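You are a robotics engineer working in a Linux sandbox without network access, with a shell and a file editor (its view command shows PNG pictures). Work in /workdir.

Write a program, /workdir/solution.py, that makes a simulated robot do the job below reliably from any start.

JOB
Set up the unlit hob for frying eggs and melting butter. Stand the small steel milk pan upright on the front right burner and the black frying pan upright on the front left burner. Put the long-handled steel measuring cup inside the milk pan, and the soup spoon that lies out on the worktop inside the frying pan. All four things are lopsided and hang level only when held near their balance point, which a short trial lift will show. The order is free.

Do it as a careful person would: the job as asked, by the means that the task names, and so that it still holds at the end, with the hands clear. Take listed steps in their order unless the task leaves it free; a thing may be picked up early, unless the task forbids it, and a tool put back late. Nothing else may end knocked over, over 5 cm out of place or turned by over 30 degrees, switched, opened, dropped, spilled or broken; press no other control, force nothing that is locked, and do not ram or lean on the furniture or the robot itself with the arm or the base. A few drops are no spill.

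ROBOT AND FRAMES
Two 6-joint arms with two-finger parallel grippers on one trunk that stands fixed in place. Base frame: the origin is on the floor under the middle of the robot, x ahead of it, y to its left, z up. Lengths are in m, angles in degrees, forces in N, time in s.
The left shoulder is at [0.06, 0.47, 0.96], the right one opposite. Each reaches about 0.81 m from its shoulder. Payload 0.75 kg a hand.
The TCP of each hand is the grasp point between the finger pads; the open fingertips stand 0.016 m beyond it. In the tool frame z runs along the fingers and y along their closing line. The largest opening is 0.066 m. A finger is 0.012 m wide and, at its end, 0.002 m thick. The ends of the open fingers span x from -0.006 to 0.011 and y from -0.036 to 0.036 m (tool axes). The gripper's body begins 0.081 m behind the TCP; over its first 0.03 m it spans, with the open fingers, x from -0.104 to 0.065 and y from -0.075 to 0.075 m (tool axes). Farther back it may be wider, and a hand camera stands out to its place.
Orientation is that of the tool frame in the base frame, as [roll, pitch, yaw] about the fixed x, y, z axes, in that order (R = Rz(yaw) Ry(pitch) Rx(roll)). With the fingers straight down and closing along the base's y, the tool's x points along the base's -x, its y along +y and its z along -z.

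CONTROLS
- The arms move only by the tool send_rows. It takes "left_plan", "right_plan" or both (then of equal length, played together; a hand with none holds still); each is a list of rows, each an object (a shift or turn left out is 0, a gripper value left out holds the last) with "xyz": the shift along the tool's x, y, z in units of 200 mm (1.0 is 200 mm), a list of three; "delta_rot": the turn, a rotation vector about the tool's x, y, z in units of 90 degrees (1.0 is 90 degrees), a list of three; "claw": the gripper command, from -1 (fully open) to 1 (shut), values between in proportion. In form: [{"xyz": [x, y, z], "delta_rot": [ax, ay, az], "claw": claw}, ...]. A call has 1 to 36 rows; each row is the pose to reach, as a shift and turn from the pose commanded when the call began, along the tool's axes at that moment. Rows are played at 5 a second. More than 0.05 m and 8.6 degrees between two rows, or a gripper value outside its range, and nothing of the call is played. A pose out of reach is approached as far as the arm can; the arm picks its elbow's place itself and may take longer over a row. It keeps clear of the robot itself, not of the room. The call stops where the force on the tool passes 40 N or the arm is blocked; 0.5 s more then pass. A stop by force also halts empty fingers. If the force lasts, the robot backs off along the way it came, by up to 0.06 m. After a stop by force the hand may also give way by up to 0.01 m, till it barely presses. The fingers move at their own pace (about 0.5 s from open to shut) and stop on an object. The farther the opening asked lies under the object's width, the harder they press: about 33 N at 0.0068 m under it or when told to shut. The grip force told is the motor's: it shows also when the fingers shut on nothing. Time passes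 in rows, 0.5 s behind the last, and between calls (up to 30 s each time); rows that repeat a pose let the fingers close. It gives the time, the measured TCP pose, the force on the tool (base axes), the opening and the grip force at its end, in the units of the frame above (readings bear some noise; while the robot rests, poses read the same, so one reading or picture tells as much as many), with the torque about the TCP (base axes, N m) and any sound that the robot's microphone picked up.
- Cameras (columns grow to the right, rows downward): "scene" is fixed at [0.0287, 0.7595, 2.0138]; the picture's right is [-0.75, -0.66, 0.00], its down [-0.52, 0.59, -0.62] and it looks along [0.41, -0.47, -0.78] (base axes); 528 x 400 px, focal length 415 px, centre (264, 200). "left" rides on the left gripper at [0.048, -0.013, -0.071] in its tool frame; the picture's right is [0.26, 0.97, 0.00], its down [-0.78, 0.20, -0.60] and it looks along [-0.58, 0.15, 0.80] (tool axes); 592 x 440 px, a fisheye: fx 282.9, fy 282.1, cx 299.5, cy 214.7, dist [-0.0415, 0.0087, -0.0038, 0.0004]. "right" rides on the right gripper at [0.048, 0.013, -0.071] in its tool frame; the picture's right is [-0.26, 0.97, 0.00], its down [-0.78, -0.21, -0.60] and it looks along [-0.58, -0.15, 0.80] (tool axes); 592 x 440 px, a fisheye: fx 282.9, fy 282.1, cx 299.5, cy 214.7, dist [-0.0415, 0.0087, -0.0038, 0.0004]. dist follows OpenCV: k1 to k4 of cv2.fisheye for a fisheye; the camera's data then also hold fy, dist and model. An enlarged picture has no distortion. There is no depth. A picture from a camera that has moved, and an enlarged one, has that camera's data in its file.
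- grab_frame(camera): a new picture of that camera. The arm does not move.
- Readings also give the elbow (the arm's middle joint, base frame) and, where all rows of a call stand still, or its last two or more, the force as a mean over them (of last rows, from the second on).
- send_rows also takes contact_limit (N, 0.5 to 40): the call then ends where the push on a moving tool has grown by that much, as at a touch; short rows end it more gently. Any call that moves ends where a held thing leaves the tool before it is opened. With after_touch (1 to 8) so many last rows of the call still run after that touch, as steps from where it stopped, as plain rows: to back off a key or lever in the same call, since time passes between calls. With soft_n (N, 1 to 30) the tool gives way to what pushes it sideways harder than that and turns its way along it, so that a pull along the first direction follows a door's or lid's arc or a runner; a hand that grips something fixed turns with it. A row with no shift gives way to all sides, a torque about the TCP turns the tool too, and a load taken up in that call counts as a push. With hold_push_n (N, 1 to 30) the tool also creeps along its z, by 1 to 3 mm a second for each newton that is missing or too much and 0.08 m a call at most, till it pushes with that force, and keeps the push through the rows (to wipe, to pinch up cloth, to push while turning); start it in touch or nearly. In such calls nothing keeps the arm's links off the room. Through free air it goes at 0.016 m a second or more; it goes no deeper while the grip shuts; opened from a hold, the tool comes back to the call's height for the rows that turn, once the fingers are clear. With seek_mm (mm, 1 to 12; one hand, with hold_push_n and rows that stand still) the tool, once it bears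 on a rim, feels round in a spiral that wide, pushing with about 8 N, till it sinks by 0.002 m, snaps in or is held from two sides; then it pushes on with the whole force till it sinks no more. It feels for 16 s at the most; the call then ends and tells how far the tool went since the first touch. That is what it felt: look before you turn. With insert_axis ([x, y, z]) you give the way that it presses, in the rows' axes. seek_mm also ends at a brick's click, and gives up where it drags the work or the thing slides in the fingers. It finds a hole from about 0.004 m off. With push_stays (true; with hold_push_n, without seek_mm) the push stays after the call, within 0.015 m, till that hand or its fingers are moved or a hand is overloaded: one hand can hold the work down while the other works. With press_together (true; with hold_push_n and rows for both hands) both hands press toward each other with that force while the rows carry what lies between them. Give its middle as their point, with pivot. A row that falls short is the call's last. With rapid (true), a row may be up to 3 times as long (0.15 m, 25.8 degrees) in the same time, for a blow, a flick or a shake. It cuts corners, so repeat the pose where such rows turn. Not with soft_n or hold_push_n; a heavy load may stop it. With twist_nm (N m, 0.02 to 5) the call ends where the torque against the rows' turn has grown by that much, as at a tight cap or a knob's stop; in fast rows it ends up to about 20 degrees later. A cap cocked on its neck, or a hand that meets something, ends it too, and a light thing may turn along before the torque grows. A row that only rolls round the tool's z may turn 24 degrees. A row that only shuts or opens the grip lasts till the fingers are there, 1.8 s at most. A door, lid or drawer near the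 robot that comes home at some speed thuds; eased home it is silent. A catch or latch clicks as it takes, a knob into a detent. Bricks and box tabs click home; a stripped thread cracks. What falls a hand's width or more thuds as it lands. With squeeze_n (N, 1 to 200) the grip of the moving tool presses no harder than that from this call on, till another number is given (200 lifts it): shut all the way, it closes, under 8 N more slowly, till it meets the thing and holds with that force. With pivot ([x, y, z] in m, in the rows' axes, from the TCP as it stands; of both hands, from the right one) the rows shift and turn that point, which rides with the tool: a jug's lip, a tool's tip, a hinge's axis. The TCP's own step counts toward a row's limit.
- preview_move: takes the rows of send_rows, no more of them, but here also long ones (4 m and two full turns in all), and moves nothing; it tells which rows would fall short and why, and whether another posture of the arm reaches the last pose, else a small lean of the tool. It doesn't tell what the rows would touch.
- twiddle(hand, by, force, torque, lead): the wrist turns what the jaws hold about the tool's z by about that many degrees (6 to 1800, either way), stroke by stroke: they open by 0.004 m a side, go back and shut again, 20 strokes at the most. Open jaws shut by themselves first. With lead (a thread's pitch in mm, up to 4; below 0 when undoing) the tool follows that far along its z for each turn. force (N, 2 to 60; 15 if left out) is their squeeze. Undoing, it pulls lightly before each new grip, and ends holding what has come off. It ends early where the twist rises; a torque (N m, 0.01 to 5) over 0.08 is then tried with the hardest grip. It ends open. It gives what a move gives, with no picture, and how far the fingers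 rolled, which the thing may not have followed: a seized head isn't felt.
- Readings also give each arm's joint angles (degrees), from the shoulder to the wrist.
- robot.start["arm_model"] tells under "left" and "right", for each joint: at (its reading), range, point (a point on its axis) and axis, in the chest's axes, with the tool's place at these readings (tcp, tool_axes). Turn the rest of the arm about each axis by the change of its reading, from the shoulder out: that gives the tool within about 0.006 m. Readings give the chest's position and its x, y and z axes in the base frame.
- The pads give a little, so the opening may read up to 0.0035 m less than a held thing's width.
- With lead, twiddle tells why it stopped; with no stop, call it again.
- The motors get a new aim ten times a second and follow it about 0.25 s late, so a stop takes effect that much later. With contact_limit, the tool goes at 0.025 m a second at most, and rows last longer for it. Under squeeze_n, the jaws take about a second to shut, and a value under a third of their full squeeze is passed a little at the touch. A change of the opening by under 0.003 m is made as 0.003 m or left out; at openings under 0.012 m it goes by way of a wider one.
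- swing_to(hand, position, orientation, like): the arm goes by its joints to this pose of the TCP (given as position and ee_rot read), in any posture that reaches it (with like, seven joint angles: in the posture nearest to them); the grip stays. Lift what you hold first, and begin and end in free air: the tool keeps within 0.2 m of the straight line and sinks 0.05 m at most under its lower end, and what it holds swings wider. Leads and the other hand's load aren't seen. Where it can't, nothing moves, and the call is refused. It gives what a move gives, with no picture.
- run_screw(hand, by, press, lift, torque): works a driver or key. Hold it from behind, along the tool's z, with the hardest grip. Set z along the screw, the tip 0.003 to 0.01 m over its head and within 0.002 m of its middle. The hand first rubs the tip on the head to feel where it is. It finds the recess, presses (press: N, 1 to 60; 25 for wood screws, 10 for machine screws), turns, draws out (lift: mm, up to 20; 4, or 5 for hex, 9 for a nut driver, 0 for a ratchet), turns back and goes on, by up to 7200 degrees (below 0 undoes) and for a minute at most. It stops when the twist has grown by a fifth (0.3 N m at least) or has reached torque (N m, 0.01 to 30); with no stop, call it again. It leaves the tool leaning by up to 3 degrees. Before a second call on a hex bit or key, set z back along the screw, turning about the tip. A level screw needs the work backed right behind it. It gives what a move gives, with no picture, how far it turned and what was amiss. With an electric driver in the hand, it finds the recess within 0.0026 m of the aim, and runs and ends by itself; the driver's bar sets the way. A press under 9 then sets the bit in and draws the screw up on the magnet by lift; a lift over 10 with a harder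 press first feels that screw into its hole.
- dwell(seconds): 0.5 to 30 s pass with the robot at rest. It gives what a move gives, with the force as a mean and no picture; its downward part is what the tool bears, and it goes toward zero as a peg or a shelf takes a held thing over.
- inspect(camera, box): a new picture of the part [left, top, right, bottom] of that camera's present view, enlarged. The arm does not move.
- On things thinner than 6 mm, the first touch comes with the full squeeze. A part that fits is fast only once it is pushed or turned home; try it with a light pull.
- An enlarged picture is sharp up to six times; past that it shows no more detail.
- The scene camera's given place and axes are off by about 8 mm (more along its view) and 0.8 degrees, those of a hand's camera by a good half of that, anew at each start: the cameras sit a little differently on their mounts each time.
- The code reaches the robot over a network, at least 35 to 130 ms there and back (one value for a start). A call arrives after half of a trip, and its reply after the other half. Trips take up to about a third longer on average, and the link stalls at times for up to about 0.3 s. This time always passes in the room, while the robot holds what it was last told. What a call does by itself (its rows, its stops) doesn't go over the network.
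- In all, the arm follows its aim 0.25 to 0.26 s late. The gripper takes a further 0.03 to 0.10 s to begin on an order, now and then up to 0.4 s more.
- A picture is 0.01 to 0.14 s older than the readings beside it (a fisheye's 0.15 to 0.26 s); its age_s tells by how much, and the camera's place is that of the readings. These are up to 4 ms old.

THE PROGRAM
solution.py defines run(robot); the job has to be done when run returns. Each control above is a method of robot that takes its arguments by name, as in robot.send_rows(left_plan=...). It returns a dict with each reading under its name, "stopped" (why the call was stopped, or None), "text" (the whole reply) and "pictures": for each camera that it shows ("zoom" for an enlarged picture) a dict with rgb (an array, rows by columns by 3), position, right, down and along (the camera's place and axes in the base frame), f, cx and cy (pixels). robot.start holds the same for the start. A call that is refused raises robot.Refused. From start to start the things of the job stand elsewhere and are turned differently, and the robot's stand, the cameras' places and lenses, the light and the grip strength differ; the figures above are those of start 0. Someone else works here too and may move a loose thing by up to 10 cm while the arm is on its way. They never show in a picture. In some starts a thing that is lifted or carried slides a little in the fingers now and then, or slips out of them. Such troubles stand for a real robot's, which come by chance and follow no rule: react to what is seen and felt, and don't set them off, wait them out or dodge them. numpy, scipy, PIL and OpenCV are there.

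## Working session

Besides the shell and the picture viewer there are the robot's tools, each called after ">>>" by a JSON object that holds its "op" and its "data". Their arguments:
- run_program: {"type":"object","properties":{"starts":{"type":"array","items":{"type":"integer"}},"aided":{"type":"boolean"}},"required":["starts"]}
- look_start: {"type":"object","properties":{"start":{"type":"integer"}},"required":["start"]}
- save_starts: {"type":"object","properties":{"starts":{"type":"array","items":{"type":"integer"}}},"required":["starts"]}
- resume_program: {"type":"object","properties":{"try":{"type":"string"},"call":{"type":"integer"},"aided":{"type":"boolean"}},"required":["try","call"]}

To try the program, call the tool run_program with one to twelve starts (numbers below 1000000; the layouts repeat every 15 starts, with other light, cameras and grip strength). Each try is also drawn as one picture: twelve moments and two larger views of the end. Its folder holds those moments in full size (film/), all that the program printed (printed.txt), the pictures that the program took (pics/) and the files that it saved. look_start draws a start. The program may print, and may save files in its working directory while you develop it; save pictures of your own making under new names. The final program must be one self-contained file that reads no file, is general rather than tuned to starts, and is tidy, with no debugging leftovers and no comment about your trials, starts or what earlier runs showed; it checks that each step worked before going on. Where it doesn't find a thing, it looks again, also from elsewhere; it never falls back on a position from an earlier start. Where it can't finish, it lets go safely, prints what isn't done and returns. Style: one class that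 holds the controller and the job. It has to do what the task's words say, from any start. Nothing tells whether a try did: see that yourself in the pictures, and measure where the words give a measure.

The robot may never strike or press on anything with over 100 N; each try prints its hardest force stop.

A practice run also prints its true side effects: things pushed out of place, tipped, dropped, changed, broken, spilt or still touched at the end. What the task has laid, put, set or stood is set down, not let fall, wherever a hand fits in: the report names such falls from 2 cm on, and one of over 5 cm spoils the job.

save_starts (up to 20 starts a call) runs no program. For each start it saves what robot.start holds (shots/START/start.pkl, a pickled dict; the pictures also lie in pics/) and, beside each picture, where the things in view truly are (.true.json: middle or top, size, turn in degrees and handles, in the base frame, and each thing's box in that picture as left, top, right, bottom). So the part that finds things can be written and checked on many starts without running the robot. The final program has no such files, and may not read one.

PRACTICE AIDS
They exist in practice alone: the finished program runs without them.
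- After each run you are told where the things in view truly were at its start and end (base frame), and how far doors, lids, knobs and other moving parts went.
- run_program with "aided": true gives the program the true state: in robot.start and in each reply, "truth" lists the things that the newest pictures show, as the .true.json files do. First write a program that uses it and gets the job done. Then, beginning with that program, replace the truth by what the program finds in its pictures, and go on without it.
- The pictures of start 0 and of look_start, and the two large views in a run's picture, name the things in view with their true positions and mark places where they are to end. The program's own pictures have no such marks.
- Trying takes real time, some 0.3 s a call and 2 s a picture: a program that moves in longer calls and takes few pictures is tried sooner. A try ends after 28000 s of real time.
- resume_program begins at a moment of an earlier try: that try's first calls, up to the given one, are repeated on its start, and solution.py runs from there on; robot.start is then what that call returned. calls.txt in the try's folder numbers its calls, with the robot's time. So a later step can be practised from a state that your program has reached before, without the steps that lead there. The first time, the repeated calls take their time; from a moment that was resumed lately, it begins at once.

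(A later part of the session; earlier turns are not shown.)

```bash
cd /workdir && wc solution.py && cat solution.py | head -420
```

```text
 1595  9749 80164 solution.py
"""Sets up the hob: the two pans go onto the front burners, the cup and the spoon into them.

The scene camera is calibrated on the hob's grate and maps the worktop's speckle. The hand
cameras locate themselves on that map, which calibrates each arm. Things are found by fitting
outline models to the pictures' edges: before they are gripped, while they hang in the hand
and after they are set down. Poses are 4 x 4 matrices in the base frame, in metres.
"""
from itertools import cycle, product
from types import SimpleNamespace

import cv2
import numpy as np
from scipy.ndimage import map_coordinates, maximum_filter, maximum_filter1d
from scipy.optimize import least_squares
from scipy.spatial.transform import Rotation

WORKTOP = 0.910           # height of the worktop
GRATE = 0.957             # height of the pan supports
BURNER_SPAN = 0.225       # from the hob's middle line to a front burner
HOB_PLATE = (-0.175, 0.335, 0.345)    # front, back and half width, from between the front burners
COUNTER_FRONT = -0.275    # the worktop's front edge, from the same place

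SIDE = {"left": 1, "right": -1}
SHOULDER = {"left": np.array([0.06, 0.47, 0.96]), "right": np.array([0.06, -0.47, 0.96])}
ARM_LINK = 0.303          # upper arm, and forearm
STRETCH = 0.598           # the farthest that the wrist is sent from the shoulder
HAND_LENGTH = 0.200       # from the wrist to the TCP
FRICTION = np.radians([0, 0.7, 0.2, 0, 0, 0])    # the least lead that each joint needs to turn
EASY_POSTURE = [0, 0, 0, 90, 0, 90, 0]           # joint angles with the elbow up
ROW_UNITS = np.r_[[0.2] * 3, [np.pi / 2] * 3]    # of a row's shift and turn
ROW_RATE = 5              # rows a second
FINGERTIP = 0.016         # beyond the TCP
FULL_OPENING = 0.066
EMPTY = 0.0006            # fingers that hold nothing shut to less than this
# Sections of a finger, tip first: z, x range, and y range outward from its inner face.
FINGER = ((0.018, (-0.004, 0.011), (-0.002, 0.004)), (-0.006, (-0.008, 0.014), (-0.002, 0.016)),
          (-0.030, (-0.012, 0.016), (-0.002, 0.028)), (-0.045, (-0.014, 0.020), (-0.002, 0.042)),
          (-0.065, (-0.017, 0.021), (-0.002, 0.044)), (-0.085, (-0.020, 0.022), (-0.002, 0.045)))

MAP_STEP = 0.0015
MAP_CORNER = np.array([0.12, -1.20])
MAP_SIZE = (600, 1600)
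UP = np.array([0.0, 0.0, 1.0])

# Each thing is a round bowl with a handle along +x; its origin lies under the bowl's middle.
# rim and floor: (radius, height). handle: (x, height, half width, half thickness) along it.
SHAPES = {
    "frying pan": dict(rim=(0.1227, 0.043), floor=(0.097, 0.004), handle=(
        (0.145, 0.042, 0.0098, 0.007), (0.190, 0.051, 0.0117, 0.008),
        (0.230, 0.059, 0.0133, 0.009), (0.268, 0.066, 0.0129, 0.009))),
    "milk pan": dict(rim=(0.0694, 0.0713), floor=(0.065, 0.003), handle=(
        (0.090, 0.056, 0.0110, 0.009), (0.130, 0.068, 0.0123, 0.010),
        (0.170, 0.079, 0.0150, 0.012), (0.205, 0.090, 0.0140, 0.012))),
    "measuring cup": dict(rim=(0.040, 0.052), floor=(0.0358, 0.0015), handle=(
        (0.046, 0.0513, 0.0088, 0.0005), (0.080, 0.0514, 0.0087, 0.0005),
        (0.116, 0.0516, 0.0105, 0.0005))),
    "soup spoon": dict(rim=(0.0233, 0.0145), floor=None, handle=(
        (0.028, 0.0160, 0.0032, 0.001), (0.050, 0.0170, 0.0030, 0.001),
        (0.085, 0.0102, 0.0044, 0.001), (0.115, 0.0040, 0.0055, 0.001),
        (0.148, 0.0015, 0.0062, 0.001))),
}
RIM, FLOOR, HANDLE = 0, 1, 2
# Scores of an outline on the pictures' edges.
TRACKED = 0.25            # enough for a thing that is expected right there
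FOUND = 0.42              # enough for one that may be anywhere
CERTAIN = 0.55            # no other pose needs to be tried

# The play of a fit along and about three axes: a thing that stands, leans, or hangs in the fingers.
RESTING = (0.02, 0.02, 1e-6, 1e-6, 1e-6, 0.2)
RELATIVE = (0.01, 0.01, 0.001, 1e-6, 1e-6, 0.1)
LEANING = (0.01, 0.01, 0.005, 0.1, 0.1, 0.2)
HANGING = (0.0017, 0.001, 0.0013, 0.018, 0.04, 0.035)
# How a thing may have shifted in the fingers: slid down, pried them apart, drooped between them
# or twisted (degrees).
TWISTS = [(0, 0, 0, twist) for twist in (0, 5, -5, 10, -10)]
SLIPS = [(0, 0, 12, 0), (0, 0, -12, 0), (0.012, 0, 0, 0), (0.024, 0, 0, 0),
         (0, 0, 25, 0), (0, 0, -25, 0), (0, 0, 40, 0), (0, 0, -40, 0)]
PRYING = [(0.004, 8, 0, 0), (0.004, 8, 16, 0), (0.004, 8, -16, 0),
          (0, 16, 0, 0), (0.008, 16, 0, 0), (0, 24, 0, 0), (0.008, 24, 0, 0)]


# ---------------------------------------------------------------- poses

def make_pose(position=(0, 0, 0), rotation=np.eye(3)):
    pose = np.eye(4)
    pose[:3, :3], pose[:3, 3] = rotation, position
    return pose


def turn(vector):
    return Rotation.from_rotvec(vector).as_matrix()


def level_pose(x, y, z, yaw):
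    return make_pose((x, y, z), turn(yaw * UP))


def apply(pose, points):
    return np.asarray(points) @ pose[:3, :3].T + pose[:3, 3]


def nudge(pose, step):
    """The pose shifted by step[:3] and turned about its own origin by step[3:], in base axes."""
    return make_pose(pose[:3, 3] + step[:3], turn(step[3:]) @ pose[:3, :3])


def gap(start, end):
    """The step that nudges start onto end."""
    spin = Rotation.from_matrix(end[:3, :3] @ start[:3, :3].T).as_rotvec()
    return np.r_[end[:3, 3] - start[:3, 3], spin]


def step_lengths(poses, radius):
    """How far each pose is from the next, with a turn counted at this radius."""
    steps = np.array([gap(a, b) for a, b in zip(poses, poses[1:])])
    shifts, turns = np.linalg.norm(steps[:, :3], axis=1), np.linalg.norm(steps[:, 3:], axis=1)
    return np.maximum(shifts, radius * turns)


def raised(pose, height):
    return nudge(pose, np.r_[height * UP, 0, 0, 0])


def backed(pose, distance):
    """A hand's pose drawn back along its fingers."""
    return pose @ make_pose(-distance * UP)


def unit(vectors):
    return vectors / (np.linalg.norm(vectors, axis=-1, keepdims=True) + 1e-12)


def heading(angle):
    return np.array([np.cos(angle), np.sin(angle), 0.0])


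def yaw_of(pose):
    return np.arctan2(pose[1, 0], pose[0, 0])


def tilt_of(pose):
    """How far a thing leans from upright, in degrees."""
    return np.degrees(np.arccos(np.clip(pose[2, 2], -1, 1)))


def hand_pose(position, yaw=0.0, lean=0.0):
    """Fingers down, the camera facing `yaw`, the fingers leaning that way by `lean` (degrees)."""
    angles = [180, lean, 180 + yaw]
    return make_pose(position, Rotation.from_euler("xyz", angles, degrees=True).as_matrix())


# ---------------------------------------------------------------- pictures

def make_view(picture):
    """A picture as log brightness, with its camera and a mask of the usable pixels."""
    u, _, vt = np.linalg.svd(np.array([picture[k] for k in ("right", "down", "along")]).T)
    grey = np.log(picture["rgb"].astype(np.float32).mean(axis=2) + 12)
    clear = np.zeros(grey.shape, np.float32)
    clear[3:-3, 3:-3] = 1
    return SimpleNamespace(
        pose=make_pose(picture["position"], u @ vt), grey=grey, clear=clear, edges=None,
        focal=np.array([picture["f"], picture.get("fy", picture["f"])]),
        centre=np.array([picture["cx"], picture["cy"]]) - 0.5,
        dist=picture["dist"] if picture.get("model") == "fisheye" else None)


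def copy_view(view, **changes):
    return SimpleNamespace(**{**vars(view), **changes})


def project(view, points, pose=None):
    pose = view.pose if pose is None else pose
    local = (np.asarray(points) - pose[:3, 3]) @ pose[:3, :3]
    if view.dist is None:
        scale = 1 / np.maximum(local[..., 2], 1e-3)
    else:
        radius = np.hypot(local[..., 0], local[..., 1]) + 1e-9
        angle = np.arctan2(radius, local[..., 2])
        scale = angle * np.polyval(np.r_[view.dist[::-1], 1], angle ** 2) / radius
    return local[..., :2] * scale[..., None] * view.focal + view.centre


def sample(image, pixels):
    return map_coordinates(image, [pixels[..., 1], pixels[..., 0]], order=1)


def blur(image, sigma):
    return cv2.GaussianBlur(image, (0, 0), sigma)


def plan_view(view, corner, size, step, plane):
    """The view as seen from above on a plane (rows along x), and where it is usable."""
    axes = [corner[k] + step * (np.arange(2 * size[k]) - 0.5) / 2 for k in (0, 1)]
    x, y = np.meshgrid(*axes, indexing="ij")
    pixels = project(view, apply(plane, np.dstack([x, y, np.zeros_like(x)]))).astype(np.float32)
    grey = cv2.remap(view.grey, pixels, None, cv2.INTER_LINEAR, borderMode=cv2.BORDER_REPLICATE)
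    clear = cv2.remap(view.clear, pixels, None, cv2.INTER_LINEAR)
    return [cv2.resize(image, (size[1], size[0]), interpolation=cv2.INTER_AREA)
            for image in (grey, clear)]


def speckle(view, corner, size):
    """The worktop's fine pattern in plan view, with even contrast."""
    grey, clear = plan_view(view, corner, size, MAP_STEP, make_pose(WORKTOP * UP))
    detail = blur(grey, 1.0) - blur(grey, 3.0)
    return clear * detail / np.sqrt(blur(detail ** 2, 5.0) + 0.015 ** 2)


def vertex(before, peak, after):
    """Where a parabola through three values is highest, in steps from the middle one."""
    return 0.5 * (before - after) / np.minimum(before - 2 * peak + after, -1e-6)


def best_shift(area, patch):
    """Where a patch lies in a larger area, in cells from its middle; None if nowhere."""
    scores = cv2.matchTemplate(area, patch, cv2.TM_CCOEFF_NORMED)
    _, peak, _, (j, i) = cv2.minMaxLoc(scores)
    if peak < 0.45 or min(i, j) == 0 or max(i, j) == len(scores) - 1:
        return None
    fine = vertex(*scores[i - 1:i + 2, j]), vertex(*scores[i, j - 1:j + 2])
    return np.array([i, j]) + fine - len(scores) // 2


def edge_field(grey, sigma):
    """Cosine and sine of twice the gradient's angle; both fade where there is no edge."""
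    smooth = blur(grey, sigma)
    across = cv2.Sobel(smooth, cv2.CV_32F, 1, 0) / 8
    down = cv2.Sobel(smooth, cv2.CV_32F, 0, 1) / 8
    power = across ** 2 + down ** 2 + 0.012 ** 2
    return (across ** 2 - down ** 2) / power, 2 * across * down / power


def hide(view, points):
    """Masks the part of a view that the hull of these points covers."""
    pixels = np.clip(project(view, points), -5000, 5000).astype(np.int32)
    cv2.fillConvexPoly(view.clear, cv2.convexHull(pixels), 0)


def finger_sections(opening):
    """Corners of both fingers in the tool frame, by finger and section."""
    return np.array([[[(x, side * (opening / 2 + y), z) for x in xs for y in ys]
                      for z, xs, ys in FINGER] for side in (-1, 1)])


# ---------------------------------------------------------------- outline models

def make_outline(pieces):
    """Joins (points, tangents, signed half width, half thickness, part) pieces."""
    points, tangents = (np.vstack([piece[k] for piece in pieces]) for k in (0, 1))
    width, thickness, part = (
        np.concatenate([np.broadcast_to(piece[k], len(piece[0])) for piece in pieces])
        for k in (2, 3, 4))
    return SimpleNamespace(points=points, tangents=tangents, width=width, thickness=thickness,
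                           part=part, rim=None)


def bar(start, end, widths, thicknesses, count):
    """The two edges of a bar, or the single one of a bar without width."""
    share = (np.arange(count) + 0.5) / count
    points = np.array(start) + np.outer(share, np.subtract(end, start))
    tangents = np.tile(unit(np.subtract(end, start)), (count, 1))
    width, thickness = (np.interp(share, (0, 1), ends) for ends in (widths, thicknesses))
    return [(points, tangents, side * width, thickness, HANDLE)
            for side in ((-1, 1) if width.any() else (1,))]


def circle(radius, height, count=24):
    angles = np.linspace(0, 2 * np.pi, count, endpoint=False)
    return np.c_[radius * np.cos(angles), radius * np.sin(angles), np.full(count, height)]


def thing_outline(shape):
    pieces = []
    for part, ring, count in ((RIM, shape["rim"], 72), (FLOOR, shape["floor"], 36)):
        if ring:
            points = circle(*ring, count)
            pieces.append((points, unit(np.cross(UP, points)), 0.0, 0.0, part))
    for a, b in zip(shape["handle"], shape["handle"][1:]):
        pieces += bar((a[0], 0, a[1]), (b[0], 0, b[1]), (a[2], b[2]), (a[3], b[3]), 8)
    outline = make_outline(pieces)
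    outline.rim = shape["rim"]
    return outline


def hob_outline():
    """The bars of the pan supports and the edges of the plate, from between the front burners."""
    front, _, half = HOB_PLATE
    frame, arm, plate = (0.0333, 0.0046), (0.0420, 0.0052), (0.0072, 0.0)    # height, radius
    lines = [(-0.063, -0.08, -0.063, 0.08, frame), (-0.05, 0, 0.05, 0, arm), (0.2, 0, 0.28, 0, arm),
             (front, -0.32, front, 0.32, plate)]
    for s in (-1, 1):
        y = s * BURNER_SPAN
        lines += [(-0.105, s * 0.145, -0.105, s * 0.305, frame),
                  (-0.085, s * 0.3265, 0.2, s * 0.3265, frame),
                  (0.125, s * 0.07, 0.125, s * 0.095, arm),
                  (-0.165, s * half, -0.12, s * half, plate)]
        for x in (0.0, 0.215):
            lines += [(x, y - 0.09, x, y - 0.05, arm), (x, y + 0.05, x, y + 0.09, arm),
                      (x - 0.09, y, x - 0.05, y, arm), (x + 0.05, y, x + 0.085, y, arm)]
    pieces = []
    for x0, y0, x1, y1, (z, radius) in lines:
        count = int(np.hypot(x1 - x0, y1 - y0) / 0.012) + 2
        pieces += bar((x0, y0, z), (x1, y1, z), (radius, radius), (radius, radius), count)
    return make_outline(pieces)


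def silhouette(view, outline, pose, camera=None):
    """Pixels and normals of an outline at this pose, and which of its points can be seen."""
    camera = view.pose if camera is None else camera
    points = outline.points
    sight = (camera[:3, 3] - pose[:3, 3]) @ pose[:3, :3] - points
    aside = unit(np.cross(outline.tangents, sight))
    upright = aside[:, 2] ** 2
    half = np.sqrt(outline.width ** 2 * (1 - upright) + outline.thickness ** 2 * upright)
    edge = points + aside * (half * np.sign(outline.width))[:, None]
    pixels = project(view, apply(pose, edge), camera)
    along = unit(project(view, apply(pose, edge + 1e-4 * outline.tangents), camera) - pixels)
    seen = sample(view.clear, pixels) > 0.5
    if outline.rim:
        radius, height = outline.rim
        rise = (height - points[:, 2]) / np.maximum(sight[:, 2], 1e-3)
        inside = np.linalg.norm((points + sight * rise[:, None])[:, :2], axis=1) < radius - 0.004
        seen &= inside | (outline.part != FLOOR)
    return pixels, np.c_[-along[:, 1], along[:, 0]], seen


def nearest_edges(view, pixels, normals, reach):
    """The strongest edge within `reach` pixels along each normal, and its strength."""
    offsets = np.arange(-reach - 1, reach + 1.01, 0.5)
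    lines = pixels[:, None] + normals[:, None] * offsets[:, None]
    along = np.c_[normals[:, 1], -normals[:, 0]][:, None]
    profile = np.mean([sample(view.grey, lines + k * along) for k in range(-3, 4)], axis=0)
    slope, offsets = np.abs(profile[:, 3:] - profile[:, :-3]), offsets[:-3] + 0.75
    best = (slope * np.exp(-0.5 * (offsets / reach) ** 2)).argmax(axis=1)
    best, index = np.clip(best, 1, len(offsets) - 2), np.arange(len(best))
    before, peak, after = (slope[index, best + k] for k in (-1, 0, 1))
    fine = np.clip(0.5 * vertex(before, peak, after), -0.5, 0.5)
    return pixels + normals * (offsets[best] + fine)[:, None], peak


def edge_support(view, outline, pose):
    """How well an edge runs along each point of the outline (-1 to 1), and if it is seen."""
    if view.edges is None:
        view.edges = [blur(part, 1.0) for part in edge_field(view.grey, 0.8)]
    pixels, normals, seen = silhouette(view, outline, pose)
    cos, sin = (sample(part, pixels) for part in view.edges)
    nx, ny = normals.T
    return seen * (cos * (nx ** 2 - ny ** 2) + sin * 2 * nx * ny), seen


def match_score(views, outline, pose):
    """How well both the rim and the handle show at this pose: about 0 for chance, 1 at best."""
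    support, seen = np.sum([edge_support(view, outline, pose) for view in views], axis=0)
    rim, handle = (support[part].sum() / (seen[part].sum() + 0.15 * part.sum())
                   for part in (outline.part == RIM, outline.part == HANDLE))
    return float(np.sqrt(max(rim, 0) * max(handle, 0)))


def visible_score(views, outline, pose):
    """How well whatever can be seen of a thing shows at this pose, on the same scale."""
    support, seen = np.sum([edge_support(view, outline, pose) for view in views], axis=(0, 2))
    return float(support / (seen + 10))


def fit_outline(views, outline, pose, slack, reaches=(10, 6, 3, 2), pivot=None):
    """Moves the pose onto the pictures' edges; `slack` is its play in the pivot's axes."""
    pivot = make_pose(pose[:3, 3]) if pivot is None else pivot
    carried, step = np.linalg.inv(pivot) @ pose, np.zeros(6)

    def moved(trial):
        return pivot @ nudge(np.eye(4), trial * slack) @ carried

    for reach in reaches:
        targets = []
        for view in views:
            pixels, normals, seen = silhouette(view, outline, moved(step))
            edges, strength = nearest_edges(view, pixels, normals, reach)
            targets.append((edges, normals * (seen * np.clip(strength / 0.12, 0, 1))[:, None]))

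        def misfit(trial):
            errors = [((silhouette(view, outline, moved(trial))[0] - edges) * normals).sum(axis=1)
                      for view, (edges, normals) in zip(views, targets)]
            return np.r_[soften(np.concatenate(errors), reach / 3), trial]

        step = least_squares(misfit, step, max_nfev=8).x
    return moved(step)


def fit_hanging(views, outline, hand, seat, slips, just_lifted):
    """Fits a thing in the fingers: its score, its pose, and if it has left this seat in them.

    A thing that was just lifted has often twisted, so then every twist is tried.
    """
    upward, best = hand[2, :3], (-1.0, None, False)
    for tried, (slide, pry, droop, twist) in enumerate(TWISTS + slips, 1):
        spin = np.radians(twist * upward + (np.copysign(pry, seat[1, 3]), droop, 0))
        guess = hand @ make_pose(-slide * upward, turn(spin)) @ seat
        pose = fit_outline(views, outline, guess, HANGING, (12, 7, 4, 2), hand)
        handicap = 0.08 if slide or pry or droop else 0.02 if twist else 0.0
        score = visible_score(views, outline, pose) - handicap
        if score > best[0] and (score >= FOUND or not handicap):
            best = score, pose, handicap > 0
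        if best[0] > CERTAIN and (tried >= len(TWISTS) or not just_lifted):
            break
    return best


def soften(errors, scale):
    """Residuals whose squares grow only by the logarithm beyond `scale`, to blunt outliers."""
    return np.sign(errors) * scale * np.sqrt(np.log1p((errors / scale) ** 2))


def ring_candidates(views, shape, low, high, plane):
    """Scores and places, best first, where a thing's rim may stand between corners of a plane."""
    radius, height = shape["rim"]
    step = 0.002
    margin = int(radius / step) + 4
    corner = np.asarray(low) - margin * step
    size = np.ceil((np.asarray(high) - low) / step).astype(int) + 2 * margin
    down, across = np.mgrid[-margin:margin + 1, -margin:margin + 1].astype(np.float32)
```

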